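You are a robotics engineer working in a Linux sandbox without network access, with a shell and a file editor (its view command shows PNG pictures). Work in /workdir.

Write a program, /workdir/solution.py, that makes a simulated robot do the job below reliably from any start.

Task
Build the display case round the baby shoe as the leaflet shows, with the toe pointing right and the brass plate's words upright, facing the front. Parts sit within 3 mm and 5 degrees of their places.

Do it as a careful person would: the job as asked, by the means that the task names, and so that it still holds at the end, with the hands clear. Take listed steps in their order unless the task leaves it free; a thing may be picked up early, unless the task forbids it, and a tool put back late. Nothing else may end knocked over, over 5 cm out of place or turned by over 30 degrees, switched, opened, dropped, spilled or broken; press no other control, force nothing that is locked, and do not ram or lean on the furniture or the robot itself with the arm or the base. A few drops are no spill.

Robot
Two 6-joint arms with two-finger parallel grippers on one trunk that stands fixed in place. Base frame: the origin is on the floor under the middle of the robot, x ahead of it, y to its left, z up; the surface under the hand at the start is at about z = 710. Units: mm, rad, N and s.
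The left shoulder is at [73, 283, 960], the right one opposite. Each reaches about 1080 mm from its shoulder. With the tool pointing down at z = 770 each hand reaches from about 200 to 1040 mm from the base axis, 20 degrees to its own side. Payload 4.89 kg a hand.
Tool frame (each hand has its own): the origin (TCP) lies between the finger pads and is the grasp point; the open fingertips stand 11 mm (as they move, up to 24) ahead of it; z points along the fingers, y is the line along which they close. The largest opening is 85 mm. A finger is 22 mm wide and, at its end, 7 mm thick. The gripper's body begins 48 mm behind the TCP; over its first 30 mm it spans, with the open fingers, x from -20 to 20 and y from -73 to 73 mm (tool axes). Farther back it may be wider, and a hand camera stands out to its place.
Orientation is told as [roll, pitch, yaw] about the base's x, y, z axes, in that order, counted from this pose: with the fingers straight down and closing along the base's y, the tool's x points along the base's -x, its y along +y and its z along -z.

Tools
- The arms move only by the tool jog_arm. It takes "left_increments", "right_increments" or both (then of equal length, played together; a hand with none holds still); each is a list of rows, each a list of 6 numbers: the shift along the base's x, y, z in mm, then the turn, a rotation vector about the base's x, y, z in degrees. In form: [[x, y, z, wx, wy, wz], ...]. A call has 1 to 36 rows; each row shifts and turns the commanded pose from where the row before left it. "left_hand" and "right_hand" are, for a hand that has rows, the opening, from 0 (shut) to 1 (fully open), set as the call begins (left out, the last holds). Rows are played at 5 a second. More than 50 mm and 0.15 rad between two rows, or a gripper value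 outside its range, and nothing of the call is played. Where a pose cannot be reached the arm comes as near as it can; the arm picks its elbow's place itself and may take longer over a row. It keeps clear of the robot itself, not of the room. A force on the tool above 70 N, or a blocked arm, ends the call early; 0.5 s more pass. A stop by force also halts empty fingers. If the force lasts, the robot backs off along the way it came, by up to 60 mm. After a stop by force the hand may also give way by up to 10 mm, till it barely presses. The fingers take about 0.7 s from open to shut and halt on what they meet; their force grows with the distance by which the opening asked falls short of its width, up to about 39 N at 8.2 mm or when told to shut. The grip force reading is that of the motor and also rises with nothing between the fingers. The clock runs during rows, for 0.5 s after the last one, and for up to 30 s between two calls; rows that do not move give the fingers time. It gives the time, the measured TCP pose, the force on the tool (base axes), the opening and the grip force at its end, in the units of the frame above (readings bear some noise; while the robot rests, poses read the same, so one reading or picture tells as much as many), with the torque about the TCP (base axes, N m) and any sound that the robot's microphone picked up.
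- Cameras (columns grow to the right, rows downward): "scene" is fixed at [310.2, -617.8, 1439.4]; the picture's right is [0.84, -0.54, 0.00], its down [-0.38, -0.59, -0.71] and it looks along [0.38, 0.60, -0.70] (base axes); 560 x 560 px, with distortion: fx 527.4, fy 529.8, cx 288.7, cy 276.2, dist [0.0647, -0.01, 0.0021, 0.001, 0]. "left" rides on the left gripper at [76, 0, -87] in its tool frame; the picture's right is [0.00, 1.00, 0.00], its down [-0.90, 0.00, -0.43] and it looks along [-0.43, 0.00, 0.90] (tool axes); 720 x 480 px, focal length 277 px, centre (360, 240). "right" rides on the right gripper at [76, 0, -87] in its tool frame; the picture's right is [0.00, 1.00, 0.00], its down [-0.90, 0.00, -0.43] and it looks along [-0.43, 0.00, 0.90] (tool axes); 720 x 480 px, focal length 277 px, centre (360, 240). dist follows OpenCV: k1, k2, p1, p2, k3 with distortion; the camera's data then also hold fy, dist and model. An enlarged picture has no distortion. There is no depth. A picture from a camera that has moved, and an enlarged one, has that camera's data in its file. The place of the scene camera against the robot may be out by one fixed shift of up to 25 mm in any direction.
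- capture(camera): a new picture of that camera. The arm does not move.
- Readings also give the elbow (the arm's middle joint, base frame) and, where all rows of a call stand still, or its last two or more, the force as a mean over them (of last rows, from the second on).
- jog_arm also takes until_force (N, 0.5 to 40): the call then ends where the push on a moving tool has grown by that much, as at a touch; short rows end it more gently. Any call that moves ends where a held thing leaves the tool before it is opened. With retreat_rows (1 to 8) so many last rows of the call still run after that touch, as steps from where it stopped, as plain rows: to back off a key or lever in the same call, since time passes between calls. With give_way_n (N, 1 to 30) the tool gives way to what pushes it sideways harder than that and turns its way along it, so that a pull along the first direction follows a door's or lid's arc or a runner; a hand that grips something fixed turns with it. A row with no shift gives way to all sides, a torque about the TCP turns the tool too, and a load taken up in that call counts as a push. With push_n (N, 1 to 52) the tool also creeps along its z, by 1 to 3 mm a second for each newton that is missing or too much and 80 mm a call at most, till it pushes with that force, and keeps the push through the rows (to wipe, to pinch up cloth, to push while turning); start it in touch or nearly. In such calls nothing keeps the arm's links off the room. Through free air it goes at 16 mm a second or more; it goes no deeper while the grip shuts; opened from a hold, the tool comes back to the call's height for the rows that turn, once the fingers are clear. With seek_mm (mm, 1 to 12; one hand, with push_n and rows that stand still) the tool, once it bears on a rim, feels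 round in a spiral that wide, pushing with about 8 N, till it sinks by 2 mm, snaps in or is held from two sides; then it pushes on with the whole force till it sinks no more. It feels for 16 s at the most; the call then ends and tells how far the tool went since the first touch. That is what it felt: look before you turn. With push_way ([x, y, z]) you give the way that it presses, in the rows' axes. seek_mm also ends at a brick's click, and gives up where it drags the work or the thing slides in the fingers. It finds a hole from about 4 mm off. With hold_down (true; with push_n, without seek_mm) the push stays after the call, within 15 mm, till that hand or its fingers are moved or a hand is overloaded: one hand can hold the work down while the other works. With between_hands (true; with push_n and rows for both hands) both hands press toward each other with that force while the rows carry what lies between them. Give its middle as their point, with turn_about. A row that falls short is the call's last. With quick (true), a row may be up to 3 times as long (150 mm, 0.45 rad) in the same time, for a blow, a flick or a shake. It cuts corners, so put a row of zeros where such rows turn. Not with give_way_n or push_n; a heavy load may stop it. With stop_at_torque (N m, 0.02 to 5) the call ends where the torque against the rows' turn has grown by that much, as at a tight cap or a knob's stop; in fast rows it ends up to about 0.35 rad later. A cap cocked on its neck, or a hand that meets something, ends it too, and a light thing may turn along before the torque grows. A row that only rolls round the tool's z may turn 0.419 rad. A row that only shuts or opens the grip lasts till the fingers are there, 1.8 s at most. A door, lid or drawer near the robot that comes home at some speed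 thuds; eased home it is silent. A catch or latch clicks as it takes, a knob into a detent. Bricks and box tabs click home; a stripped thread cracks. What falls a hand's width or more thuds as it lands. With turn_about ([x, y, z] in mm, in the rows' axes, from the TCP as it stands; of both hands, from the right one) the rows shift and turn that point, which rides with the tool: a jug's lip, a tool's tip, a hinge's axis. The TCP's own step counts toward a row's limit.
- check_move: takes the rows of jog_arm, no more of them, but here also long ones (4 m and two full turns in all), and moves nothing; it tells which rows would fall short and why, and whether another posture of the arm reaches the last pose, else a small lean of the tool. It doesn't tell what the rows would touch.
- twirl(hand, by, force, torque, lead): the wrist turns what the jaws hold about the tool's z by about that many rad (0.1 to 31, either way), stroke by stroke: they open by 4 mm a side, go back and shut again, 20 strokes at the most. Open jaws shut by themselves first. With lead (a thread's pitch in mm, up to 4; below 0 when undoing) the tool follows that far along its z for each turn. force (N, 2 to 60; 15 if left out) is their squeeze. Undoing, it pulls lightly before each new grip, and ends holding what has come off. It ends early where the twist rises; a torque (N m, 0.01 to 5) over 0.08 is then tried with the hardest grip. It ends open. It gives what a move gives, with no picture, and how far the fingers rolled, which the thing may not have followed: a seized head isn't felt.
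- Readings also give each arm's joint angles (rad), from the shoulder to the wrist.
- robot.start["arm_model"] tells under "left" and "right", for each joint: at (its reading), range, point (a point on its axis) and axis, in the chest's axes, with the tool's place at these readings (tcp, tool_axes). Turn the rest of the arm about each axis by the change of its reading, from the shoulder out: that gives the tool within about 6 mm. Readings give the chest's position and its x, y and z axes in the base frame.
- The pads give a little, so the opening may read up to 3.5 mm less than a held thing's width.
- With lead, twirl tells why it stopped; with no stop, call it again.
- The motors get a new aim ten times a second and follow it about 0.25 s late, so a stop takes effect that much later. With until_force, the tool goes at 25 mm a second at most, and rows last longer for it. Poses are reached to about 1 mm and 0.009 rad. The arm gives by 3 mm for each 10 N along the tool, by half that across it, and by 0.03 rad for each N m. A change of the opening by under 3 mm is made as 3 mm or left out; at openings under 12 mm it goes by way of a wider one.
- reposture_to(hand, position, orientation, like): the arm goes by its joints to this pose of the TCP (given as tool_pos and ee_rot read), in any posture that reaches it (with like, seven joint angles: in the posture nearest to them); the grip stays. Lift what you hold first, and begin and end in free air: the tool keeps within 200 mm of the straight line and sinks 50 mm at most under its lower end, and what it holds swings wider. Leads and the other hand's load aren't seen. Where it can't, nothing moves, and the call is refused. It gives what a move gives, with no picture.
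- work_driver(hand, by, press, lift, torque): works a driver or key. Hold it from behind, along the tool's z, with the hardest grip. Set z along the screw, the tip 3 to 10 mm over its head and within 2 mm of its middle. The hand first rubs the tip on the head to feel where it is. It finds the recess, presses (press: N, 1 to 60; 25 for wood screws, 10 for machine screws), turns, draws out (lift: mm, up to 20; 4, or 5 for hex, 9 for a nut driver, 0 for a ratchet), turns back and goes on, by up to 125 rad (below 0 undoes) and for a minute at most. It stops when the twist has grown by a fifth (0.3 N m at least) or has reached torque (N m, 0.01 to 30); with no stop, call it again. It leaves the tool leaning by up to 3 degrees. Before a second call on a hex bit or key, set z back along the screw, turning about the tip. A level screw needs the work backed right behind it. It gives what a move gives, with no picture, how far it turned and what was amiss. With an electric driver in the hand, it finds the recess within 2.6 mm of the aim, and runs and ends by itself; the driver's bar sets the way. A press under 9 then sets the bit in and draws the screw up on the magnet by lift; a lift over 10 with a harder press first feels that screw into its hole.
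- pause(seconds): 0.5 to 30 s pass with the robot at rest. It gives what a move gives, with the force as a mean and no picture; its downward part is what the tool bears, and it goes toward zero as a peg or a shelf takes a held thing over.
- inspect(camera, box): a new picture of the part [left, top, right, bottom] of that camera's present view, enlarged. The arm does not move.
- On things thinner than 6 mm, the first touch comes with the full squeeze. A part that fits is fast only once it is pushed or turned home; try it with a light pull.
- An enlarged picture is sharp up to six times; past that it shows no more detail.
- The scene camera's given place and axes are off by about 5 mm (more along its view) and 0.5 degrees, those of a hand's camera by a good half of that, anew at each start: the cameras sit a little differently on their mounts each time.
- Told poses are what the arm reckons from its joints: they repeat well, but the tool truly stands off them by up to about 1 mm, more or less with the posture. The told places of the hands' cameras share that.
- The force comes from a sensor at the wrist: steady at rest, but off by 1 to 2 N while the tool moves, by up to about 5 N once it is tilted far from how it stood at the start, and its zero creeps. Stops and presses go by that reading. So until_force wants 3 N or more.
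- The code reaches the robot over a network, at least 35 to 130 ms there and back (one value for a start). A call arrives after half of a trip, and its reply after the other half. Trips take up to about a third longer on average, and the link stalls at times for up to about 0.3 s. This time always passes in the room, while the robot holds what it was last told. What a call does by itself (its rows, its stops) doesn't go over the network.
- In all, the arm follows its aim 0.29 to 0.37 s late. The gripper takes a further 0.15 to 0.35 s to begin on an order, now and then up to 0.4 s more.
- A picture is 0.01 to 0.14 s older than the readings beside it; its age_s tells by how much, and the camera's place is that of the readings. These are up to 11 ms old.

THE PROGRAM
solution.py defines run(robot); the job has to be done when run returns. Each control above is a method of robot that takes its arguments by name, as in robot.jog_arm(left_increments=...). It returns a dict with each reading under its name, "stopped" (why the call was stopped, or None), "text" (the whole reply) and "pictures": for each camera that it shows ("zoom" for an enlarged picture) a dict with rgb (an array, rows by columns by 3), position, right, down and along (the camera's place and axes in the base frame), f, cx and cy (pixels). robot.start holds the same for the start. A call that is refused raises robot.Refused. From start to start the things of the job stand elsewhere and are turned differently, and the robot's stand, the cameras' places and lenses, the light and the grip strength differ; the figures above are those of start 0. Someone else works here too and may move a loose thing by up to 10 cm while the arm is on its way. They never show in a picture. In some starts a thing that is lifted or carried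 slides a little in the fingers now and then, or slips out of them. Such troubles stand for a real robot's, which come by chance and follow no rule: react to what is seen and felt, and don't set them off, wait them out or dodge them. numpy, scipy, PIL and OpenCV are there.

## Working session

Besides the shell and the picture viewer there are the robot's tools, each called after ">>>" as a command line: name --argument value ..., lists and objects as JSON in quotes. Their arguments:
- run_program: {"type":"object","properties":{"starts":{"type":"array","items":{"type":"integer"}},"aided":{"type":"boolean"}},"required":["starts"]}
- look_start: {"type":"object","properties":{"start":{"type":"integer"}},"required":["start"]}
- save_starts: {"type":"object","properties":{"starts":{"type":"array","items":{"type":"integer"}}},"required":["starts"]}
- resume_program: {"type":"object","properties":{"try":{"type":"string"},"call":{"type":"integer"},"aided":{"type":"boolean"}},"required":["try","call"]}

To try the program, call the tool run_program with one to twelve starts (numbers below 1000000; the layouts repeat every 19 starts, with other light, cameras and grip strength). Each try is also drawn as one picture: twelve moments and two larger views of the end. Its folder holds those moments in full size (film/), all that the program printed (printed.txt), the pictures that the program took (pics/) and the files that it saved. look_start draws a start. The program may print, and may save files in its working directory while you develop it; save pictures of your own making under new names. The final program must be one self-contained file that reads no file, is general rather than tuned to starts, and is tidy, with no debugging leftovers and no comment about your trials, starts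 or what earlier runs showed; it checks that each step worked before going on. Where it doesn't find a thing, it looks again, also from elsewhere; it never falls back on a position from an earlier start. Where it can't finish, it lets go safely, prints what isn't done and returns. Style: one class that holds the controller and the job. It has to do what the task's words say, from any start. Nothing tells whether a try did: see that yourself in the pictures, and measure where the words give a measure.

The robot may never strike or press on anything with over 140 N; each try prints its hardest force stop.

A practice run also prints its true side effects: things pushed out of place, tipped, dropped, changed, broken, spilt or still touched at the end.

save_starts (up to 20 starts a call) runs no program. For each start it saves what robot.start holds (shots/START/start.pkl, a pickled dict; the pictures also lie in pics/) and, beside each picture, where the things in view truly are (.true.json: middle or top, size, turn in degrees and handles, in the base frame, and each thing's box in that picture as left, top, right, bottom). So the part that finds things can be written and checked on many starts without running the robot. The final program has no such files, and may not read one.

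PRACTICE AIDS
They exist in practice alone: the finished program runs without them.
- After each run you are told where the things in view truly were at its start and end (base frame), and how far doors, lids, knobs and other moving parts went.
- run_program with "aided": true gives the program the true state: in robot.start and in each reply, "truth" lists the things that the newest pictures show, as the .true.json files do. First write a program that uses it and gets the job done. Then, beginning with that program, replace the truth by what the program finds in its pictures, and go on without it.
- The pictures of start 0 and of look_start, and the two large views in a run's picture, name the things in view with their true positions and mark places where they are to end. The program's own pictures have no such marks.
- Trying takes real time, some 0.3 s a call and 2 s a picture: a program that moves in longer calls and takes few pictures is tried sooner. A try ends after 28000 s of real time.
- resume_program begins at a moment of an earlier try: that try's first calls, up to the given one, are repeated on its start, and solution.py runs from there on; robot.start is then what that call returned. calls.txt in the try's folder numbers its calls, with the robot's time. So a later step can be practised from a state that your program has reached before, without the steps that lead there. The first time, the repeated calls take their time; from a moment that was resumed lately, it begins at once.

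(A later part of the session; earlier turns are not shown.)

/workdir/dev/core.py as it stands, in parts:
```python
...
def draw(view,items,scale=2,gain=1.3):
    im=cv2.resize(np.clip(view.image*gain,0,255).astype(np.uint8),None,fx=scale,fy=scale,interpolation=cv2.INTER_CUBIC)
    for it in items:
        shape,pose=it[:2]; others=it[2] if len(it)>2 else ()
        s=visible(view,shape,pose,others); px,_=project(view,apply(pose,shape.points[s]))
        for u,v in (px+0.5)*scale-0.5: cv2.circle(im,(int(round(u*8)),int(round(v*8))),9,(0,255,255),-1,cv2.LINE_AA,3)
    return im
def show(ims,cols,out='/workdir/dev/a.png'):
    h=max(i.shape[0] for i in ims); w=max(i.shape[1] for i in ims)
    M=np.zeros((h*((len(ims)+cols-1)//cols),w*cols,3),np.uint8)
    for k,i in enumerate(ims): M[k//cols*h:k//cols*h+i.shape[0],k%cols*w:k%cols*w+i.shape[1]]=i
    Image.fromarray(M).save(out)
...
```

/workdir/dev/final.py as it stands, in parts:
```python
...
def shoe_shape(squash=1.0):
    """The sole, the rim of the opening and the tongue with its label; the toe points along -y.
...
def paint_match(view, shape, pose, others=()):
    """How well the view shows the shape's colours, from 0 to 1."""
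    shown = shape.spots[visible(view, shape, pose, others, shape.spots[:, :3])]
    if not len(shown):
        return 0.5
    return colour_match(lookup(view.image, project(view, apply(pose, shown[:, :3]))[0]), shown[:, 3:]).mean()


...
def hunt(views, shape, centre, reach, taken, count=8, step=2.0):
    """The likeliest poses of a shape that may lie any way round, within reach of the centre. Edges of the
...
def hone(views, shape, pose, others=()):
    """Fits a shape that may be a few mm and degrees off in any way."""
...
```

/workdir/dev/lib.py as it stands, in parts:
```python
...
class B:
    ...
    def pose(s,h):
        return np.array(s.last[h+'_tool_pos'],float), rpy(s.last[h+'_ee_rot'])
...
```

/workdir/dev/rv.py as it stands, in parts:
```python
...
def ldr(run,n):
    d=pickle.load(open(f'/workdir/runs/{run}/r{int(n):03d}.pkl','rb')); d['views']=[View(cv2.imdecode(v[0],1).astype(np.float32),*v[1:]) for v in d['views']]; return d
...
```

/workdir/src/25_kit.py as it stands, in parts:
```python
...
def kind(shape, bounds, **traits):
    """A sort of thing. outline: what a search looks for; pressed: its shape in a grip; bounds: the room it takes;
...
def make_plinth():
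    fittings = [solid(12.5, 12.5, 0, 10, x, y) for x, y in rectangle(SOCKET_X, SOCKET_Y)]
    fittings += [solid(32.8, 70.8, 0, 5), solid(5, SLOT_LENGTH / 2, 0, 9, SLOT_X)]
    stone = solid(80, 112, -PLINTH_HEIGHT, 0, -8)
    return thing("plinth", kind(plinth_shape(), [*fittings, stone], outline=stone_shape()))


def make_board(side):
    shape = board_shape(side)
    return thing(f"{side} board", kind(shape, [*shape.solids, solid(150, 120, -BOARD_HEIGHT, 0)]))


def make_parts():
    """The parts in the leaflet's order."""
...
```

```bash
cd /workdir; for s in 229 236; do grep "> pull_plinth" -A11 runs/030_start$s/log.txt | cut -c1-200 | grep -v "d=\[0. 0. 0.\].*hand=1"; grep "> find plinth" -A3 runs/030_start$s/log.txt | grep ok| cut -c1-200; done; grep -n "DROP" -A22 runs/030_start237/log.txt | cut -c1-200; cat dev/rv.py
```

```text
> pull_plinth c49
  #28 ok  plinth s=0.99 n=1090 p=0.95 [914.2 44.2 733.8 | y-3.8 t0.0] [ 0.   0.   0.3 -0.  -0.   0. ]
    c53 t=72 l d=[  0.21  -0.23 -99.41] at [837.0 49.2 792.7 | y-3.5 t30.0] F [-0.6, -0.4, -1.1] w 85.2 
  #29 ok  plinth s=0.97 n=875 p=0.91 [914.2 44.3 733.6 | y-3.8 t0.0] [-0.1  0.1 -0.2  0.   0.1 -0. ]
    c55 t=76 l d=[ -0.13   0.23 -39.4 ] at [837.1 48.7 754.2 | y-3.5 t30.0] F [0.0, -0.8, -0.8] w 85.2 
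    c56 t=78 l d=[0. 0. 0.] at [837.1 49.1 754.2 | y-3.6 t30.0] F [0.8, 0.5, -1.0] w 77.2 left_hand=0.00 
    c57 t=82 l d=[-104.76    7.13    0.07] at [764.1 54.1 753.3 | y-3.8 t30.0] F [1.2, -0.4, -1.0] w 35.5 STOP row 16 (left hand): the held thing left the tool
  #30 BAD plinth s=0.35 n=1090 p=0.55 [838.3 52.8 736.0 | y-3.3 t0.2] [-3.   3.4  2.4  0.1  0.2  0.5]
! pull_plinth: the plinth is not where it should be
!! c60 the plinth is not where it should be
--
> pull_plinth c84
  #46 ok  plinth s=0.99 n=1090 p=0.95 [872.7 48.1 733.6 | y-3.8 t0.0] [ 0.4  0.4  0.   0.  -0.1  0. ]
    c88 t=127 l d=[  0.61  -0.21 -99.78] at [795.8 53.3 792.6 | y-3.6 t30.0] F [-0.3, 0.0, -0.8] w 85.2 
  #47 ok  plinth s=0.97 n=876 p=0.92 [872.6 48.1 733.6 | y-3.8 t0.0] [-0.1 -0.   0.1 -0.   0.   0. ]
    c90 t=130 l d=[ -0.47  -0.11 -39.27] at [795.7 53.5 753.9 | y-3.6 t30.0] F [0.2, -0.7, -1.1] w 85.2 
    c91 t=132 l d=[0. 0. 0.] at [795.7 53.3 753.9 | y-3.7 t30.0] F [0.1, 0.5, -1.4] w 77.2 left_hand=0.00 
    c92 t=136 l d=[-64.91   3.55   0.04] at [730.5 57.5 754.2 | y-3.7 t30.4] F [0.6, -0.9, -0.9] w 67.2 STOP row 16 (left hand): the held thing left the tool
  #48 BAD plinth s=0.48 n=1088 p=0.73 [814.0 53.2 736.4 | y-6.5 t0.3] [ 6.6  1.3  2.8  0.2 -0.3 -2.8]
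! pull_plinth: the plinth is not where it should be
!! c95 the plinth is not where it should be
--
> pull_plinth c119
  #64 ok  plinth s=0.99 n=1090 p=0.95 [830.1 51.2 733.5 | y-3.8 t0.0] [ 0.5  0.2  0.2  0.  -0.   0. ]
    c123 t=181 l d=[  0.6   -0.58 -99.61] at [752.3 56.6 792.7 | y-3.9 t29.9] F [-0.1, -0.7, -1.5] w 85.2 
  #65 ok  plinth s=0.96 n=877 p=0.92 [829.9 51.3 733.6 | y-3.8 t0.1] [-0.3  0.1  0.  -0.   0.  -0. ]
    c125 t=185 l d=[  0.26  -0.12 -39.41] at [752.5 56.5 753.4 | y-3.9 t29.9] F [-0.4, 0.1, -1.1] w 85.2 
    c126 t=187 l d=[0. 0. 0.] at [752.4 56.4 753.4 | y-3.9 t29.9] F [-0.4, 0.1, -0.8] w 77.2 left_hand=0.00 
    c127 t=189 l d=[-25.03   0.41   0.02] at [730.1 58.4 752.4 | y-3.9 t30.2] F [7.6, 0.9, -1.2] w 77.2 
  #66 ok  plinth s=0.99 n=1088 p=0.96 [811.6 52.8 733.7 | y-3.9 t0.0] [ 4.2 -0.2  0.1  0.  -0.  -0.1]
> install felt pad c130
    c132 t=201 l d=[0. 0. 0.] at [719.5 261.3 889.3 | y-83.8 t0.2] F [0.5, 0.2, -0.2] w 72.5 left_hand=0.85 
  #1 ok  plinth s=0.99 n=1136 p=0.98 [915.4 44.6 734.3 | y-4.0 t0.1] 
  #31 ok  plinth s=0.96 n=1136 p=0.97 [872.3 47.7 733.5 | y-3.8 t0.1] [31.2  0.6 -0.  -0.   0.  -0. ]
  #49 ok  plinth s=0.97 n=1136 p=0.98 [829.6 51.0 733.3 | y-3.8 t0.0] [22.4  0.1 -0.3  0.   0.  -0. ]
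> pull_plinth c49
  #28 ok  plinth s=0.94 n=1088 p=0.93 [827.2 -235.3 734.1 | y-17.5 t0.0] [ 0.4 -0.9  1.2 -0.  -0.   0.6]
    c54 t=75 r d=[ -0.09  -1.09 -98.89] at [753.4 -210.5 792.4 | y-18.0 t30.1] F [-0.1, 0.6, -0.5] w 85.3 
  #29 ok  plinth s=0.93 n=885 p=0.92 [827.2 -235.1 734.2 | y-17.5 t0.0] [-0.1  0.2  0.2 -0.  -0.   0. ]
    c56 t=78 r d=[ -0.14  -1.34 -38.5 ] at [753.8 -211.2 753.9 | y-18.0 t30.1] F [-0.9, 0.2, 1.1] w 85.3 
    c57 t=80 r d=[0. 0. 0.] at [753.7 -211.6 753.9 | y-17.9 t30.2] F [-0.8, -2.4, 3.3] w 77.2 right_hand=0.00 
    c58 t=84 r d=[-136.32   49.87   -0.04] at [687.2 -186.6 752.9 | y-17.7 t30.2] F [-0.6, -0.7, 1.1] w 36.4 STOP row 15 (right hand): the held thing left the tool
  #30 BAD plinth s=0.27 n=1090 p=0.63 [754.6 -210.6 732.1 | y-15.8 t0.0] [-5.2 -2.5 -2.2  0.   0.1  1.7]
! pull_plinth: the plinth is not where it should be
!! c61 the plinth is not where it should be
--
> pull_plinth c84
  #46 ok  plinth s=0.94 n=1088 p=0.93 [788.8 -222.1 734.0 | y-18.1 t0.0] [-0.2 -0.3 -0.  -0.   0.   0. ]
    c89 t=125 r d=[  0.12   0.42 -99.03] at [714.9 -198.2 792.6 | y-18.2 t30.3] F [-1.4, 0.1, 0.6] w 85.3 
  #47 BAD plinth s=0.29 n=878 p=0.32 [792.8 -221.0 736.0 | y-17.7 t0.1] [ 3.5  2.3  1.9 -0.  -0.   0.4]
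! pull_plinth: the plinth is not where it should be
!! c90 the plinth is not where it should be
> find plinth c90
  #48 ok  plinth s=0.98 n=1138 p=0.94 [694.1 -217.1 733.7 | y-17.5 t0.1] [-91.6 -24.7  -0.3  -0.    0.2   0.6]
> review right board c94
--
> pull_plinth c113
  #63 ok  plinth s=0.96 n=1088 p=0.94 [693.9 -217.2 734.2 | y-17.5 t0.0] [-0.1 -0.2  0.6 -0.  -0.2  0. ]
    c118 t=161 r d=[ -0.02  -0.24 -98.92] at [620.2 -193.6 792.4 | y-17.3 t29.9] F [-1.1, 0.2, 0.9] w 85.3 
  #64 ok  plinth s=0.92 n=887 p=0.89 [693.8 -217.0 734.0 | y-17.4 t0.1] [-0.1  0.1 -0.3 -0.  -0.   0. ]
    c120 t=165 r d=[ -0.33  -0.19 -38.84] at [620.1 -193.8 753.8 | y-17.3 t29.9] F [-1.6, 0.9, 0.5] w 85.3 
    c121 t=167 r d=[0. 0. 0.] at [620.1 -193.8 753.9 | y-17.4 t29.9] F [-1.1, 2.5, 0.7] w 77.2 right_hand=0.00 
    c122 t=169 r d=[-15.06  35.47  -0.04] at [605.9 -161.0 751.7 | y-18.5 t30.0] F [1.1, -6.9, -0.2] w 77.5 
  #65 ok  plinth s=0.96 n=1088 p=0.94 [681.4 -191.3 734.3 | y-21.8 t0.0] [ 3.9 -6.3  0.4  0.   0.  -4.3]
> install felt pad c125
    c128 t=183 l d=[0. 0. 0.] at [685.8 25.2 890.0 | y-97.2 t0.3] F [0.1, 0.7, -0.3] w 72.3 left_hand=0.85 
  #1 ok  plinth s=0.85 n=1133 p=0.91 [832.6 -237.1 733.0 | y-17.6 t0.0] 
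  #31 ok  plinth s=0.90 n=1136 p=0.93 [789.1 -221.8 734.1 | y-18.1 t0.1] [31.1 -2.9 -0.2  0.1 -0.1 -0.6]
  #48 ok  plinth s=0.98 n=1138 p=0.94 [694.1 -217.1 733.7 | y-17.5 t0.1] [-91.6 -24.7  -0.3  -0.    0.2   0.6]
141:DROP baby shoe u 0.34 [772.2 -88.6 821.0 | y89.6 t69.5]
142-    c157 t=270 r d=[0. 0. 0.] at [772.5 -117.5 830.3 | y0.2 t69.3] F [0.1, 2.8, -0.5] w 84.9 right_hand=1.00 
143-! install: the way of the baby shoe was cut short
144-!! c160 the way of the baby shoe was cut short
145-> find baby shoe c160
146-> locate baby shoe c160
147-    c162 t=282 r d=[0. 0. 0.] at [781.0 -183.2 975.9 | y100.1 t20.0] F [-0.3, 1.0, -0.4] w 84.9 right_hand=1.00 
148-  round #64 6 views c173
149-> follow_loose c173
150-<ge    hone s=0.770 n=891 p=0.59 [781.3 -103.0 733.6 | y143.5 t84.0]
151-<ge    hone s=0.788 n=898 p=0.59 [782.2 -103.0 733.2 | y143.0 t82.7]
152-<ge    hone s=0.788 n=888 p=0.61 [781.0 -103.0 734.2 | y147.2 t84.8]
153-    c175 t=324 r d=[0. 0. 0.] at [795.7 -176.2 941.2 | y100.0 t19.6] F [0.4, 1.1, -0.2] w 84.9 right_hand=1.00 
154-  round #65 6 views c186
155-loc    hone s=0.672 n=889 p=0.59 [782.4 -103.2 734.5 | y150.0 t84.4]
156-    c188 t=348 r d=[0. 0. 0.] at [795.8 -176.2 942.2 | y99.9 t20.2] F [0.3, 1.4, -0.2] w 84.9 right_hand=1.00 
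157-  round #66 6 views c199
158-loc    hone s=0.660 n=890 p=0.58 [782.2 -103.2 734.1 | y149.2 t84.1]
159-< locate False  fitted=False
160-> locate baby shoe c199
161-    c201 t=373 r d=[0. 0. 0.] at [860.0 -65.3 977.0 | y99.5 t20.1] F [-0.5, 0.8, -0.2] w 84.9 right_hand=1.00 
162-  round #67 6 views c212
163-> follow_loose c212
"""rv.py rundir n:k ... : views of a round"""
from core import *
def ldr(run,n):
    d=pickle.load(open(f'/workdir/runs/{run}/r{int(n):03d}.pkl','rb')); d['views']=[View(cv2.imdecode(v[0],1).astype(np.float32),*v[1:]) for v in d['views']]; return d
if __name__=='__main__':
    ims=[]
    for a in sys.argv[2:]:
        n,k=a.split(':'); v=ldr(sys.argv[1],n)['views'][int(k)]; im=draw(v,[],1,1.25); cv2.putText(im,a,(5,20),0,.7,(255,255,0),2); ims.append(im)
    if len(ims)>4: ims=[cv2.resize(i,None,fx=.7,fy=.7,interpolation=cv2.INTER_AREA) for i in ims]
    show(ims,3 if len(ims)>4 else min(2,len(ims)))
```

```bash
cd /workdir/dev; cat core.py; cat ../src/30_vision.py ../src/35_locate.py
```

```text
import glob,sys
sys.path.insert(0,'/workdir/dev')
from util import load, Image, pickle, json
for _f in sorted(glob.glob('/workdir/src/[0-3]*.py')): exec(compile(open(_f).read(),_f,'exec'))
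def mkview(pic,X=np.eye(4),screens=()):
    T=np.eye(4); T[:3,:3]=Rotation.from_matrix(np.stack([pic['right'],pic['down'],pic['along']],1)).as_matrix(); T[:3,3]=pic['position']
    return View(cv2.GaussianBlur(pic['rgb'].astype(np.float32),(0,0),0.7),T@X,pic['f'],np.array([pic['cx'],pic['cy']])-0.5,list(screens))
def draw(view,items,scale=2,gain=1.3):
    im=cv2.resize(np.clip(view.image*gain,0,255).astype(np.uint8),None,fx=scale,fy=scale,interpolation=cv2.INTER_CUBIC)
    for it in items:
        shape,pose=it[:2]; others=it[2] if len(it)>2 else ()
        s=visible(view,shape,pose,others); px,_=project(view,apply(pose,shape.points[s]))
        for u,v in (px+0.5)*scale-0.5: cv2.circle(im,(int(round(u*8)),int(round(v*8))),9,(0,255,255),-1,cv2.LINE_AA,3)
    return im
def show(ims,cols,out='/workdir/dev/a.png'):
    h=max(i.shape[0] for i in ims); w=max(i.shape[1] for i in ims)
    M=np.zeros((h*((len(ims)+cols-1)//cols),w*cols,3),np.uint8)
    for k,i in enumerate(ims): M[k//cols*h:k//cols*h+i.shape[0],k%cols*w:k%cols*w+i.shape[1]]=i
    Image.fromarray(M).save(out)
def fitdims(build,dims,free,views,poses,sig,iters=6,gate=(3,2.5,2,1.5,1.2,1.2)):
    """joint refinement of dimensions and per-view poses"""
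    dims=dict(dims); poses=list(poses)
    for g in gate:
        shape=build(**dims); A=[];b=[]
        n=len(free)+6*len(views)
        for k,(v,T) in enumerate(zip(views,poses)):
            seen=visible(v,shape,T); reach=int(2*g)+2
            st,J=edge_profiles(v,shape,T,seen,reach)
            l,m,r=st[:,:-2],st[:,1:-1],st[:,2:]
            off=(np.arange(1,4*reach)+np.clip(.5*(l-r)/np.minimum(l-2*m+r,-1e-9),-.5,.5))/2-reach
            me=((m>=l)&(m>r))*m**2/(m**2+.08**2)*np.exp(-.5*(off/g)**2)
            be=np.arange(len(me)),me.argmax(1); w=me[be]; miss=off[be]
            px=project(v,apply(T,shape.points[seen]))[0]; al=project(v,apply(T,shape.points[seen]+.5*shape.ways[seen]))[0]-px; al/=np.linalg.norm(al,axis=1,keepdims=True); ac=al[:,::-1]*[-1,1]
            row=np.zeros((len(w),n))
            for j,f in enumerate(free):
                d=dict(dims); d[f]+=1e-6; s2=build(**d)
                if len(s2.points)!=len(shape.points): d[f]-=2e-6; s2=build(**d); sg=-1
                else: sg=1
                row[:,j]=sg*((project(v,apply(T,s2.points[seen]))[0]-px)*ac).sum(1)/1e-6
            row[:,len(free)+6*k:len(free)+6*k+6]=J
            A.append(row*w[:,None]); b.append(miss*w)
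        A=np.vstack(A); b=np.concatenate(b)
        N=A.T@A+np.diag(np.r_[[0.3]*len(free),np.tile(1/np.maximum(sig,1e-6)**2,len(views))])
        x=np.linalg.solve(N,A.T@b)
        for j,f in enumerate(free): dims[f]+=x[j]
        poses=[T@nudge(x[len(free)+6*k:len(free)+6*k+6]) for k,T in enumerate(poses)]
    sd=np.sqrt(np.diag(inv(N)))
    print(' '.join(f'{f}={dims[f]:.2f}({sd[j]*.5:.2f})' for j,f in enumerate(free)))
    return dims,poses
def ldview(path):
    pose,f,c,sc=pickle.load(open(path+'.pkl','rb'))
    return View(np.array(Image.open(path+'.png').convert('RGB')).astype(np.float32),pose,f,c,sc)
def truths(i):
    from kin import truth
    D={}
    for j in (i%19,i%19+19):
        for k,v in truth(j).items():
            if len(v)>len(D.get(k,[])): D[k]=[frame([*t['centre'][:2],t['foot_top_z'][0]],t['yaw']+90) for t in v if 'foot_top_z' in t]
    if 'pane board' not in D: D['pane board']=[D['back panel'][0]@frame([-125,-20,-8])]
    return D
RUNS={1:'/workdir/runs/008_start1',3:'/workdir/runs/009_start3',6:'/workdir/runs/009_start6',8:'/workdir/runs/009_start8',12:'/workdir/runs/009_start12'}
np.set_printoptions(suppress=True,linewidth=200,precision=2)
# ---------------------------------------------------------------- vision

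def project(view, points):
    """Pixel indices and depths of points given in the view's frame of reference."""
    local = apply(inv(view.pose), points)
    depth = np.maximum(local[..., 2], 1e-3)
    return view.centre + view.f * local[..., :2] / depth[..., None], depth


def lookup(image, pixels):
    flat = pixels.reshape(pixels.shape[0], -1, 2).astype(np.float32)
    values = cv2.remap(image, flat, None, cv2.INTER_LINEAR, borderMode=cv2.BORDER_REPLICATE)
    return values.reshape(pixels.shape[:-1] + image.shape[2:])


def hidden(eye, points, pose, solids, margin):
    """Which points lie behind the boxes (grown by the margin) as seen from the eye."""
    if not len(solids):
        return np.zeros(len(points), bool)
    eye = apply(inv(pose), eye)
    rays = apply(inv(pose), points) - eye
    rays = np.where(np.abs(rays) < 1e-9, 1e-9, rays)[:, None]
    a, b = (solids[:, 0] - margin - eye) / rays, (solids[:, 1] + margin - eye) / rays
    enter, leave = np.minimum(a, b).max(2), np.maximum(a, b).min(2)
    return ((enter < leave) & (enter < 1) & (leave > 0)).any(1)


def exposed(eye, shape, pose, points=None):
    """Which of the shape's edge points (or other points of it) the shape itself leaves in sight."""
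    if points is not None:
        return ~hidden(eye, apply(pose, points), pose, shape.solids, -0.99 * SKIN)
    facing = ((apply(inv(pose), eye) - shape.points) * shape.faces).sum(1) >= 0
    return facing & exposed(eye, shape, pose, shape.points)


def visible(view, shape, pose, others=(), points=None):
    """Which of the shape's edge points (or other points of it) the view shows."""
    eye = view.pose[:3, 3]
    seen = exposed(eye, shape, pose, points)
    points = apply(pose, shape.points if points is None else points)
    pixels, depth = project(view, points)
    seen &= (depth > 15) & ((pixels > 6) & (pixels < np.array(view.image.shape[1::-1]) - 7)).all(1)
    for other_pose, solids in [*view.screens, *others]:
        seen[seen] = ~hidden(eye, points[seen], other_pose, solids, 0.4)
    return seen


def changed(pose, pivot, delta):
    """The pose after a small change in the axes of a pivot that rides with it."""
    return pose @ pivot @ nudge(delta) @ inv(pivot)


def edge_profiles(view, shape, pose, pivot, seen, reach):
    """Edge strength across each visible edge point, in half pixels out to the reach,
    and how far each point moves across its edge for a small change of the pose about the pivot."""
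    local, ways = shape.points[seen], shape.ways[seen]
    pixels, _ = project(view, apply(pose, local))
    along = project(view, apply(pose, local + 0.5 * ways))[0] - pixels
    along /= np.maximum(norm(along, axis=1, keepdims=True), 1e-9)
    across = along[:, ::-1] * [-1, 1]
    steps = np.array([0.1, 0.1, 0.1, 1e-3, 1e-3, 1e-3])
    slopes = np.stack([((project(view, apply(changed(pose, pivot, d), local))[0] - pixels) * across).sum(1)
                       for d in np.diag(steps)], 1) / steps
    offsets = np.arange(-2 * reach - 2, 2 * reach + 3) / 2
    line = pixels[:, None] + offsets[:, None] * across[:, None]
    colours = np.mean([lookup(view.image, line + k * along[:, None]) for k in (-3, -1.5, 0, 1.5, 3)], 0)
    light = uniform_filter1d(colours.mean(2), 17, axis=1)[:, 2:-2] + 25
    return norm(colours[:, 4:] - colours[:, :-4], axis=2) / light, slopes


def sweep(views, shape, pose, pivot, spans, others=()):
    """The pose on a grid of small changes, spans = {axis: (half range, step)}, with the most edge."""
    axes = list(spans)
    ticks = [np.arange(-round(half / step), round(half / step) + 1) * step for half, step in spans.values()]
    trials = np.zeros((np.prod([len(t) for t in ticks]), 6))
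    trials[:, axes] = np.stack(np.meshgrid(*ticks, indexing="ij"), -1).reshape(len(trials), -1)
    score = np.full(len(trials), 1e-6)
    for view in views:
        seen = visible(view, shape, pose, others)
        if seen.sum() < 8:
            continue
        seen[np.flatnonzero(seen)[np.random.default_rng(0).permutation(seen.sum())[300:]]] = False
        _, slopes = edge_profiles(view, shape, pose, pivot, seen, 1)
        reach = int(min((np.abs(slopes[:, axes]) @ [half for half, _ in spans.values()]).max(), 400)) + 2
        strength, _ = edge_profiles(view, shape, pose, pivot, seen, reach)
        coarse = np.median(norm(slopes[:, axes] * [step for _, step in spans.values()], axis=1))
        strength = gaussian_filter1d(strength / (strength + 0.12), max(0.5, 0.6 * coarse), axis=1)
        rows = np.arange(len(strength))
        for k in range(0, len(trials), 4000):
            cells = np.rint(2 * (trials[k:k + 4000] @ slopes.T + reach)).astype(int)
            score[k:k + 4000] += strength[rows, np.clip(cells, 0, 4 * reach)].sum(1)
    strayed = ((trials[:, axes] / [half for half, _ in spans.values()]) ** 2).mean(1)
    return changed(pose, pivot, trials[np.argmax(score * (1 - 0.03 * strayed))])


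def refine(views, shape, pose, pivot, sigmas, others=(), prior=None, gates=(4, 3, 2, 1.5, 1.2, 1.2)):
    """Pull the shape's edges onto the pictures' edges. The sigmas (mm and rad, in the pivot's axes)
    tell how far the pose may stray from the prior. Gives the pose and the share of edges found."""
    prior = pose if prior is None else prior
    stiffness = np.diag(1 / np.maximum(sigmas, 1e-6) ** 2)
    support, count = 0.0, 0
    for gate in gates:
        normal, pull = stiffness.copy(), -stiffness @ delta_of(inv(prior @ pivot) @ pose @ pivot)
        hits, count = 0, 0
        for view in views:
            seen = visible(view, shape, pose, others)
            if not seen.any():
                continue
            reach = int(2 * gate) + 2
            strength, slopes = edge_profiles(view, shape, pose, pivot, seen, reach)
            left, mid, right = strength[:, :-2], strength[:, 1:-1], strength[:, 2:]
            bend = np.minimum(left - 2 * mid + right, -1e-9)
            offsets = (np.arange(1, 4 * reach) + np.clip(0.5 * (left - right) / bend, -0.5, 0.5)) / 2 - reach
            merit = ((mid >= left) & (mid > right)) * mid ** 2 / (mid ** 2 + 0.08 ** 2)
            merit = merit * np.exp(-0.5 * (offsets / gate) ** 2)
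            best = np.arange(len(merit)), merit.argmax(1)
            weight, miss = merit[best] ** 2, offsets[best]
            normal += slopes.T * weight @ slopes
            pull += slopes.T * weight @ miss
            hits += (merit[best] > 0.25).sum()
            count += len(miss)
        pose = changed(pose, pivot, np.linalg.solve(normal, pull))
        support = hits / max(count, 1)
    return Fit(pose, support, count)


def colour_match(colours, colour):
    """How near pixels come to a colour, whatever their brightness."""
    logs = np.log(colours + 8)
    spread = 0.1 + 0.15 * norm(colour, axis=-1, keepdims=True)
    return np.exp(-0.5 * (((logs[..., :2] - logs[..., 1:] - colour) / spread) ** 2).sum(-1))


def paint_match(view, shape, pose, others=()):
    """How well the view shows the shape's colours, from 0 to 1."""
    shown = shape.spots[visible(view, shape, pose, others, shape.spots[:, :3])]
    if not len(shown):
        return 0.5
    return colour_match(lookup(view.image, project(view, apply(pose, shown[:, :3]))[0]), shown[:, 3:]).mean()


def search(view, shape, centre, reach, postures, count=5, step=2.0):
    """The likeliest poses of a shape within reach of the centre. Each posture gives a turn and a height;
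    the picture is redrawn as seen from above at each height and the shape's edges and colours slid over it."""
    cells = int(reach / step)
    rim = int(norm(shape.points, axis=1).max() / step) + 2
    ticks = np.arange(-cells - rim, cells + rim + 1) * step
    xs, ys = np.meshgrid(centre[0] + ticks, centre[1] + ticks, indexing="ij")
    eye = view.pose[:3, 3]
    image = cv2.GaussianBlur(view.image, (0, 0), 0.3 * step * view.f / norm(eye - [*centre[:2], TABLE_HEIGHT]))
    outline = np.ones(image.shape[:2], np.float32)
    outline[[0, -1]] = outline[:, [0, -1]] = 0
    for pose, solids in view.screens:
        for box in solids:
            corners, depths = project(view, apply(pose, list(product(*box.T))))
            if depths.max() > 15:
                cv2.fillConvexPoly(outline, cv2.convexHull(np.clip(corners, -5000, 5000).astype(np.int32)), 0)

    @cache
    def layer(height):
        pixels = project(view, np.dstack([xs, ys, np.full_like(xs, height)]))[0]
        colours = lookup(image, pixels)
        dx, dy = np.gradient(np.log(colours + 25), axis=(0, 1))
        return colours, lookup(outline, pixels), (dx * dx).sum(2), (dx * dy).sum(2), (dy * dy).sum(2)

    @cache
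    def feature(height, key):
        """A map of a colour, of upright edges or of edges that run in one of twelve headings."""
        colours, clear, xx, xy, yy = layer(height)
        if isinstance(key, tuple):
            return (colour_match(colours, np.array(key)) * clear).astype(np.float32)
        heading = np.arctan2(ys - eye[1], xs - eye[0]) if key == "upright" else key * np.pi / 12
        nx, ny = -np.sin(heading), np.cos(heading)
        across = np.maximum(nx * nx * xx + 2 * nx * ny * xy + ny * ny * yy, 0)
        edge = np.sqrt(across) * (across / (xx + yy + 1e-9)) ** 2
        edge = cv2.dilate((clear * edge / (edge + 0.06)).astype(np.float32), np.ones((2, 2)))
        return edge - 0.5 * cv2.blur(edge, (11, 11))

    best, chosen = np.full((2 * cells + 1,) * 2, -1, np.float32), np.zeros((2 * cells + 1,) * 2, int)
    for index, posture in enumerate(postures):
        pose = shifted(posture, [*centre[:2], 0])
        seen = np.flatnonzero(exposed(eye, shape, pose))
        seen = seen[::len(seen) // 150 + 1]
        ways = shape.ways[seen] @ posture[:3, :3].T
        headings = ["upright" if abs(z) > 0.8 else round(np.arctan2(y, x) * 12 / np.pi) % 12 for x, y, z in ways]
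        shown = shape.spots[exposed(eye, shape, pose, shape.spots[:, :3])]
        score = np.zeros_like(best)
        colours = map(tuple, shown[:, 3:])
        for points, keys, weight in ((shape.points[seen], headings, 1.0), (shown[:, :3], colours, 0.5)):
            for (x, y, z), key in zip(apply(posture, points), keys):
                row, column = rim + round(x / step), rim + round(y / step)
                window = feature(4 * round(z / 4), key)[row:row + len(best), column:column + len(best)]
                cv2.scaleAdd(window, weight / len(points), score, score)
        chosen[score > best] = index
        best = np.maximum(best, score)
    poses = []
    for _ in range(count):
        row, column = np.unravel_index(best.argmax(), best.shape)
        poses.append(shifted(postures[chosen[row, column]], [xs[row + rim, 0], ys[0, column + rim], 0]))
        best[max(row - 4, 0):row + 5, max(column - 4, 0):column + 5] = -1
    return poses


def edges_in_space(views, points):
    """For each point, how well the views agree that an edge runs through it, and the way that edge runs.
    An edge in a picture spans a plane with the eye; the planes of a real edge meet in one line."""
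    upper = np.triu_indices(3)
    total = np.zeros((*points.shape[:-1], 6), np.float32)
    for view in views:
        down, right = np.gradient(np.log(view.image + 25), axis=(0, 1))
        rows, columns = np.indices(view.image.shape[:2])[..., None]
        ahead = -(right * (columns - view.centre[0]) + down * (rows - view.centre[1])) / view.f
        normals = (np.stack([right, down, ahead], -1) @ view.pose[:3, :3].T).astype(np.float32)
        planes = cv2.GaussianBlur((normals[..., upper[0]] * normals[..., upper[1]]).sum(2), (0, 0), 1.0)
        planes /= planes[..., [0, 3, 5]].sum(2, keepdims=True) + 0.05 ** 2
        planes[[0, -1]] = planes[:, [0, -1]] = 0
        pixels = project(view, points)[0]
        total += np.concatenate([lookup(half, pixels) for half in np.dsplit(planes, 2)], -1)
    likely = total[..., [0, 3, 5]].sum(-1) > 1.8
    tensors = np.zeros((likely.sum(), 3, 3))
    tensors[:, *upper] = total[likely]
    values, vectors = np.linalg.eigh(tensors, "U")
    strength, ways = np.zeros(points.shape[:-1]), np.zeros(points.shape, np.float32)
    strength[likely], ways[likely] = values @ [-6, 1, 1], vectors[:, :, 0]
    return strength, ways


def hunt(views, shape, centre, reach, taken, count=8, step=2.0):
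    """The likeliest poses of a shape that may lie any way round, within reach of the centre. Edges of the
    shape are laid on edges found in space, outside the boxes that are taken, and the best tries are honed."""
    ticks, heights = np.arange(-reach, reach, step), TABLE_HEIGHT + np.arange(2, 200, step)
    points = np.stack(np.meshgrid(centre[0] + ticks, centre[1] + ticks, heights, indexing="ij"), -1)
    strength, ways = edges_in_space(views, points)
    found = (strength > 0.52 * len(views)) & (strength > 0.9 * maximum_filter(strength, 3))
    found[found] = ~inside(points[found], taken, 1.8)
    if not found.any():
        return []
    distance, nearest = distance_transform_edt(~found, step, return_indices=True)
    field = ways[tuple(nearest)] * np.exp(-distance / 24)[..., None].astype(np.float32)
    field[[0, -1]] = field[:, [0, -1]] = field[:, :, -1] = 0
    chance = np.random.default_rng(0)
    some = chance.permutation(len(shape.points))[:64]

    def edge_rate(spins, places):
        cells = (shape.points[some] @ spins.mT + places[:, None] - points[0, 0, 0]) / step
        near = field[tuple(np.clip(np.rint(cells).astype(int), 0, np.array(found.shape) - 1).transpose(2, 0, 1))]
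        return ((near * (shape.ways[some] @ spins.mT)).sum(2) ** 6).mean(1) * (cells[..., 2].min(1) > -5)

    def rate(spins, places):
        painted = shape.spots[:, :3] @ spins.mT + places[:, None]
        paint = [colour_match(lookup(view.image, project(view, painted)[0]), shape.spots[:, 3:]) for view in views]
        return edge_rate(spins, places) * (0.5 + np.mean(paint, (0, 2)))

    def along(directions):
        across = np.cross(directions, chance.normal(size=directions.shape))
        across /= norm(across, axis=1, keepdims=True)
        return np.stack([directions, across, np.cross(directions, across)], 2)

    tries = []
    for _ in range(40):
        ours, theirs = chance.integers(len(shape.points), size=10000), chance.integers(found.sum(), size=10000)
        spins = along(ways[found][theirs] * chance.choice([-1, 1], (10000, 1))) @ along(shape.ways[ours]).mT
        places = points[found][theirs] - (spins @ shape.points[ours, :, None])[..., 0]
        good = np.argsort(edge_rate(spins, places))[-400:]
        tries += [(spins[k], places[k]) for k in good[np.argsort(rate(spins[good], places[good]))[-20:]]]
    spins, places = map(np.array, zip(*tries))
    middle = shape.points.mean(0)
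    radius = norm(shape.points - middle, axis=1).max()
    rates = rate(spins, places)
    for size in np.linspace(3, 0.7, 100):
        new_spins = Rotation.from_rotvec(chance.normal(0, 1.5 * size / radius, places.shape)).as_matrix() @ spins
        new_places = places + (spins - new_spins) @ middle + chance.normal(0, size, places.shape)
        new_rates = rate(new_spins, new_places)
        better = new_rates > rates
        spins[better], places[better], rates[better] = new_spins[better], new_places[better], new_rates[better]
    poses = []
    while len(poses) < count and rates.max() > 0:
        best = rates.argmax()
        poses.append(np.r_[np.c_[spins[best], places[best]], [[0, 0, 0, 1]]])
        middles = places + spins @ middle
        same = np.abs(np.einsum("nij,ij->nj", spins, spins[best])).min(1) > 0.97
        rates[same & (norm(middles - middles[best], axis=1) < 8)] = 0
    return poses


def hone(views, shape, pose, others=()):
    """Fits a shape that may be a few mm and degrees off in any way."""
    pivot = frame(shape.points.mean(0))
    arms = np.abs(apply(inv(pivot), shape.points)).max(0)
    spins = 3 / np.sqrt((arms ** 2).sum() - arms ** 2)
    fit = Fit(pose, 0.0, 0)
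    for _ in range(2):
        for axis in np.argsort(arms):
            spans = {other + 3: (spins[other], spins[other] / 6) for other in range(3) if other != axis}
            pose = sweep(views, shape, pose, pivot, {axis: (6, 0.5), **spans}, others)
        new = refine(views, shape, pose, pivot, np.r_[4, 4, 4, spins], others)
        fit, pose = max(fit, new, key=lambda f: f.support), new.pose
    return fit


def lettering(views, shape, pose, others=()):
    """How strongly the band where the plate's words belong is marked: over 1 for words, 1 if no view shows it."""
    band = np.array([(-1.6, y, z) for z in (19.5, 21, 22.5) for y in np.arange(-27, 27, 0.4)])
    marks = []
    for view in views:
        eye, seen = apply(inv(pose), view.pose[:3, 3]), visible(view, shape, pose, others, band)
        if seen.mean() > 0.5 and eye[0] < -0.3 * norm(eye):
            light = lookup(view.image, project(view, apply(pose, band[seen]))[0]).sum(1) + 10
            marks.append(np.std(light / uniform_filter1d(light, 15)) / 0.12)
    return np.median(marks) if marks else 1.0
```

```bash
cd /workdir/dev; cat > d13.py <<'E'
from rv import *
sh=shoe_shape(); W=ldr('030_start237',64); C=ldr('030_start237',65)
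print([t for t in W['truth'] if 'shoe' in t['name']])
TH={t.name:t for t in [make_plinth(),make_board('left'),make_board('right'),*make_parts()]}
oth=[(p,TH[n].kind.shape.solids) for n,p in W['things'].items()]; bod=[(p,TH[n].kind.bounds) for n,p in W['things'].items()]
G=hunt(W['views'],sh,np.mean(W['points'],0),170,bod)
F=sorted((hone(W['views'],sh,g,oth) for g in G),key=lambda f:-f.support)
for f in F: print(round(f.support,2),f.count,f.pose[:3,3],f.pose[:3,1],f.pose[:3,2],np.mean([paint_match(v,sh,f.pose,oth) for v in W['views']]).round(2))
f=hone(C['views'],sh,F[0].pose,oth); print(f)
pickle.dump(f.pose,open('side_pose.pkl','wb'))
show([draw(v,[(sh,f.pose,oth)],1,1.25)[:,60:660] for v in C['views']],3)
E
python d13.py
```

```text
[{'name': 'baby shoe', 'centre': [790.0, -127.0, 736.0], 'size': [120.0, 53.0, 50.0], 'yaw': 17.0, 'tilt': 85, 'foot_top_z': [702.0, 770.0]}]
0.78 890 [ 781.04 -103.    734.04] [-0.94 -0.33 -0.07] [ 0.32 -0.94  0.09] 0.61
0.78 891 [ 781.27 -102.95  733.65] [-0.94 -0.32 -0.07] [ 0.31 -0.94  0.1 ] 0.59
0.59 869 [ 778.63 -103.41  742.96] [-0.89 -0.33 -0.3 ] [ 0.33 -0.94  0.06] 0.65
0.58 775 [ 785.25 -118.08  736.35] [0.9  0.32 0.29] [-0.27  0.94 -0.21] 0.31
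0.57 918 [ 780.81 -107.51  734.77] [0.93 0.29 0.23] [ 0.2  -0.91  0.37] 0.5
0.56 852 [ 794.05 -110.89  733.61] [-0.95 -0.3  -0.11] [-0.3   0.95 -0.01] 0.28
0.55 913 [ 785.24 -112.47  731.47] [-0.93 -0.37 -0.06] [-0.37  0.92  0.07] 0.31
0.54 903 [ 782.25 -105.06  734.84] [0.93 0.29 0.22] [ 0.23 -0.93  0.28] 0.49
Fit(pose=array([[  -0.08,   -0.94,    0.33,  780.94],
       [   0.04,   -0.33,   -0.94, -103.04],
       [   1.  ,   -0.06,    0.06,  735.36],
       [   0.  ,    0.  ,    0.  ,    1.  ]]), support=np.float64(0.6147727272727272), count=880)
```

View /workdir/dev/a.png

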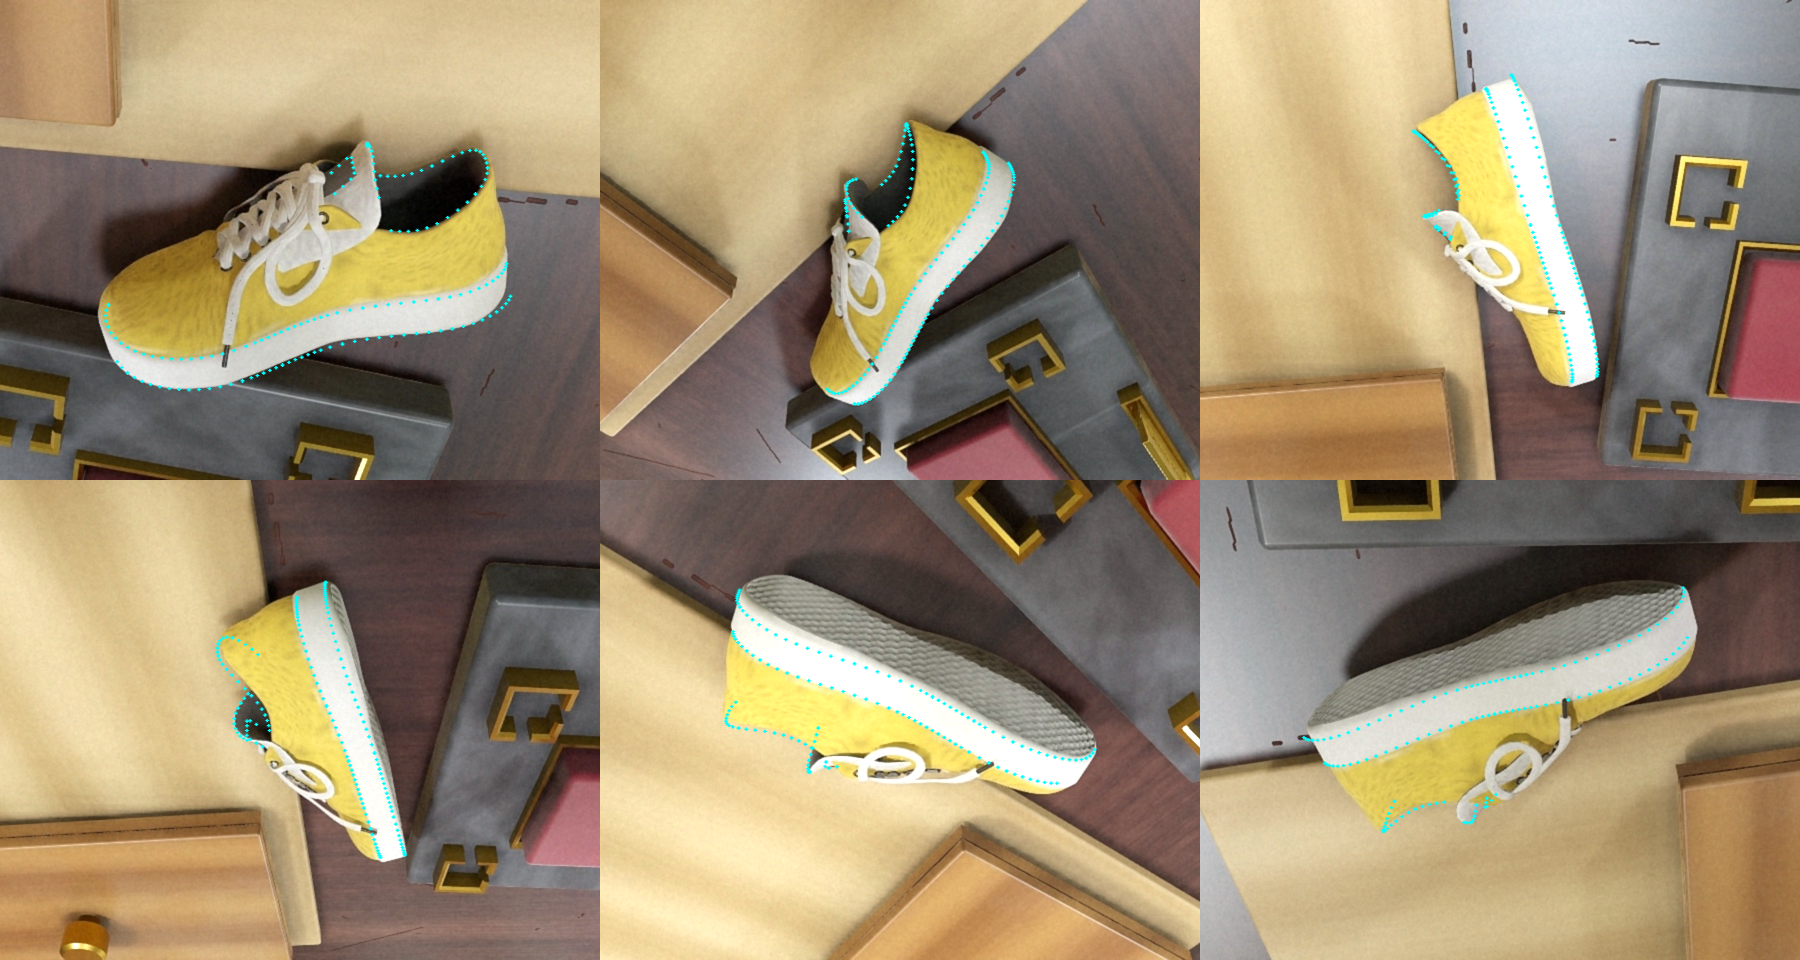

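```bash
cd /workdir/dev; nproc; cat > d13.py <<'E'
from rv import *
from multiprocessing import Pool
sh=shoe_shape()
TH={t.name:t for t in [make_plinth(),make_board('left'),make_board('right'),*make_parts()]}
def job(n):
    W=ldr('030_start237',n)
    oth=[(p,TH[n].kind.shape.solids) for n,p in W['things'].items()]; bod=[(p,TH[n].kind.bounds) for n,p in W['things'].items()]
    G=hunt(W['views'],sh,np.mean(W['points'],0),170,bod)
    F=sorted((hone(W['views'],sh,g,oth) for g in G),key=lambda f:-f.support)
    return n,np.mean(W['points'],0).round(),[(float(round(f.support,2)),f.count,f.pose[:3,3].round().tolist(),float(np.mean([paint_match(v,sh,f.pose,oth) for v in W['views']]).round(2))) for f in F[:3]]
for r in Pool(4).map(job,range(67,82)): print(*r)
E
OMP_NUM_THREADS=1 timeout 550 python d13.py
```

```text
2
67 [850.   0. 745.] [(0.53, 863, [989.0, -34.0, 768.0], 0.52), (0.51, 834, [979.0, -32.0, 776.0], 0.45), (0.49, 811, [971.0, -30.0, 784.0], 0.48)]
68 [ 850. -240.  745.] [(0.84, 859, [782.0, -103.0, 734.0], 0.65), (0.84, 860, [782.0, -103.0, 734.0], 0.65), (0.64, 826, [780.0, -96.0, 735.0], 0.58)]
69 [ 789. -127.  736.] [(0.68, 886, [782.0, -103.0, 735.0], 0.58), (0.61, 879, [781.0, -103.0, 735.0], 0.62), (0.55, 898, [783.0, -105.0, 735.0], 0.51)]
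70 [ 789. -127.  737.] [(0.68, 890, [782.0, -103.0, 734.0], 0.59), (0.64, 879, [781.0, -103.0, 735.0], 0.62), (0.52, 897, [783.0, -105.0, 735.0], 0.52)]
71 [620.   0. 745.] [(0.66, 657, [755.0, 71.0, 783.0], 0.36), (0.58, 678, [754.0, 88.0, 789.0], 0.42), (0.57, 906, [757.0, 57.0, 769.0], 0.52)]
72 [ 620. -240.  745.] [(0.58, 822, [756.0, -118.0, 761.0], 0.34), (0.55, 788, [759.0, -110.0, 765.0], 0.56), (0.54, 795, [751.0, -116.0, 763.0], 0.51)]
73 [ 789. -126.  736.] [(0.67, 887, [782.0, -103.0, 734.0], 0.58), (0.66, 888, [782.0, -103.0, 735.0], 0.58), (0.66, 885, [782.0, -103.0, 734.0], 0.58)]
74 [850. 240. 745.] [(0.52, 733, [853.0, 381.0, 750.0], 0.25), (0.52, 756, [847.0, 385.0, 764.0], 0.32), (0.47, 670, [854.0, 388.0, 760.0], 0.41)]
75 [ 850. -480.  745.] [(0.5, 585, [964.0, -378.0, 795.0], 0.3), (0.49, 717, [912.0, -365.0, 756.0], 0.15), (0.41, 566, [1001.0, -330.0, 802.0], 0.33)]
76 [620. 240. 745.] [(0.54, 859, [783.0, 136.0, 752.0], 0.57), (0.54, 934, [766.0, 142.0, 772.0], 0.43), (0.52, 946, [766.0, 139.0, 772.0], 0.42)]
77 [ 620. -480.  745.] [(0.45, 723, [721.0, -372.0, 760.0], 0.27), (0.43, 789, [724.0, -375.0, 762.0], 0.25), (0.43, 734, [703.0, -376.0, 768.0], 0.23)]
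78 [850. 480. 745.] [(0.62, 718, [964.0, 530.0, 781.0], 0.32), (0.6, 610, [987.0, 561.0, 780.0], 0.41), (0.59, 880, [973.0, 538.0, 760.0], 0.63)]
79 [620. 480. 745.] [(0.59, 626, [758.0, 391.0, 765.0], 0.28), (0.57, 548, [753.0, 393.0, 774.0], 0.28), (0.43, 750, [755.0, 433.0, 763.0], 0.46)]
80 [ 772. -118.  745.] [(0.78, 893, [782.0, -103.0, 734.0], 0.6), (0.78, 890, [781.0, -103.0, 734.0], 0.61), (0.76, 892, [782.0, -103.0, 734.0], 0.6)]
81 [850.   0. 745.] [(0.51, 832, [993.0, -35.0, 764.0], 0.53), (0.51, 683, [975.0, -19.0, 781.0], 0.41), (0.47, 849, [977.0, 5.0, 778.0], 0.54)]
```

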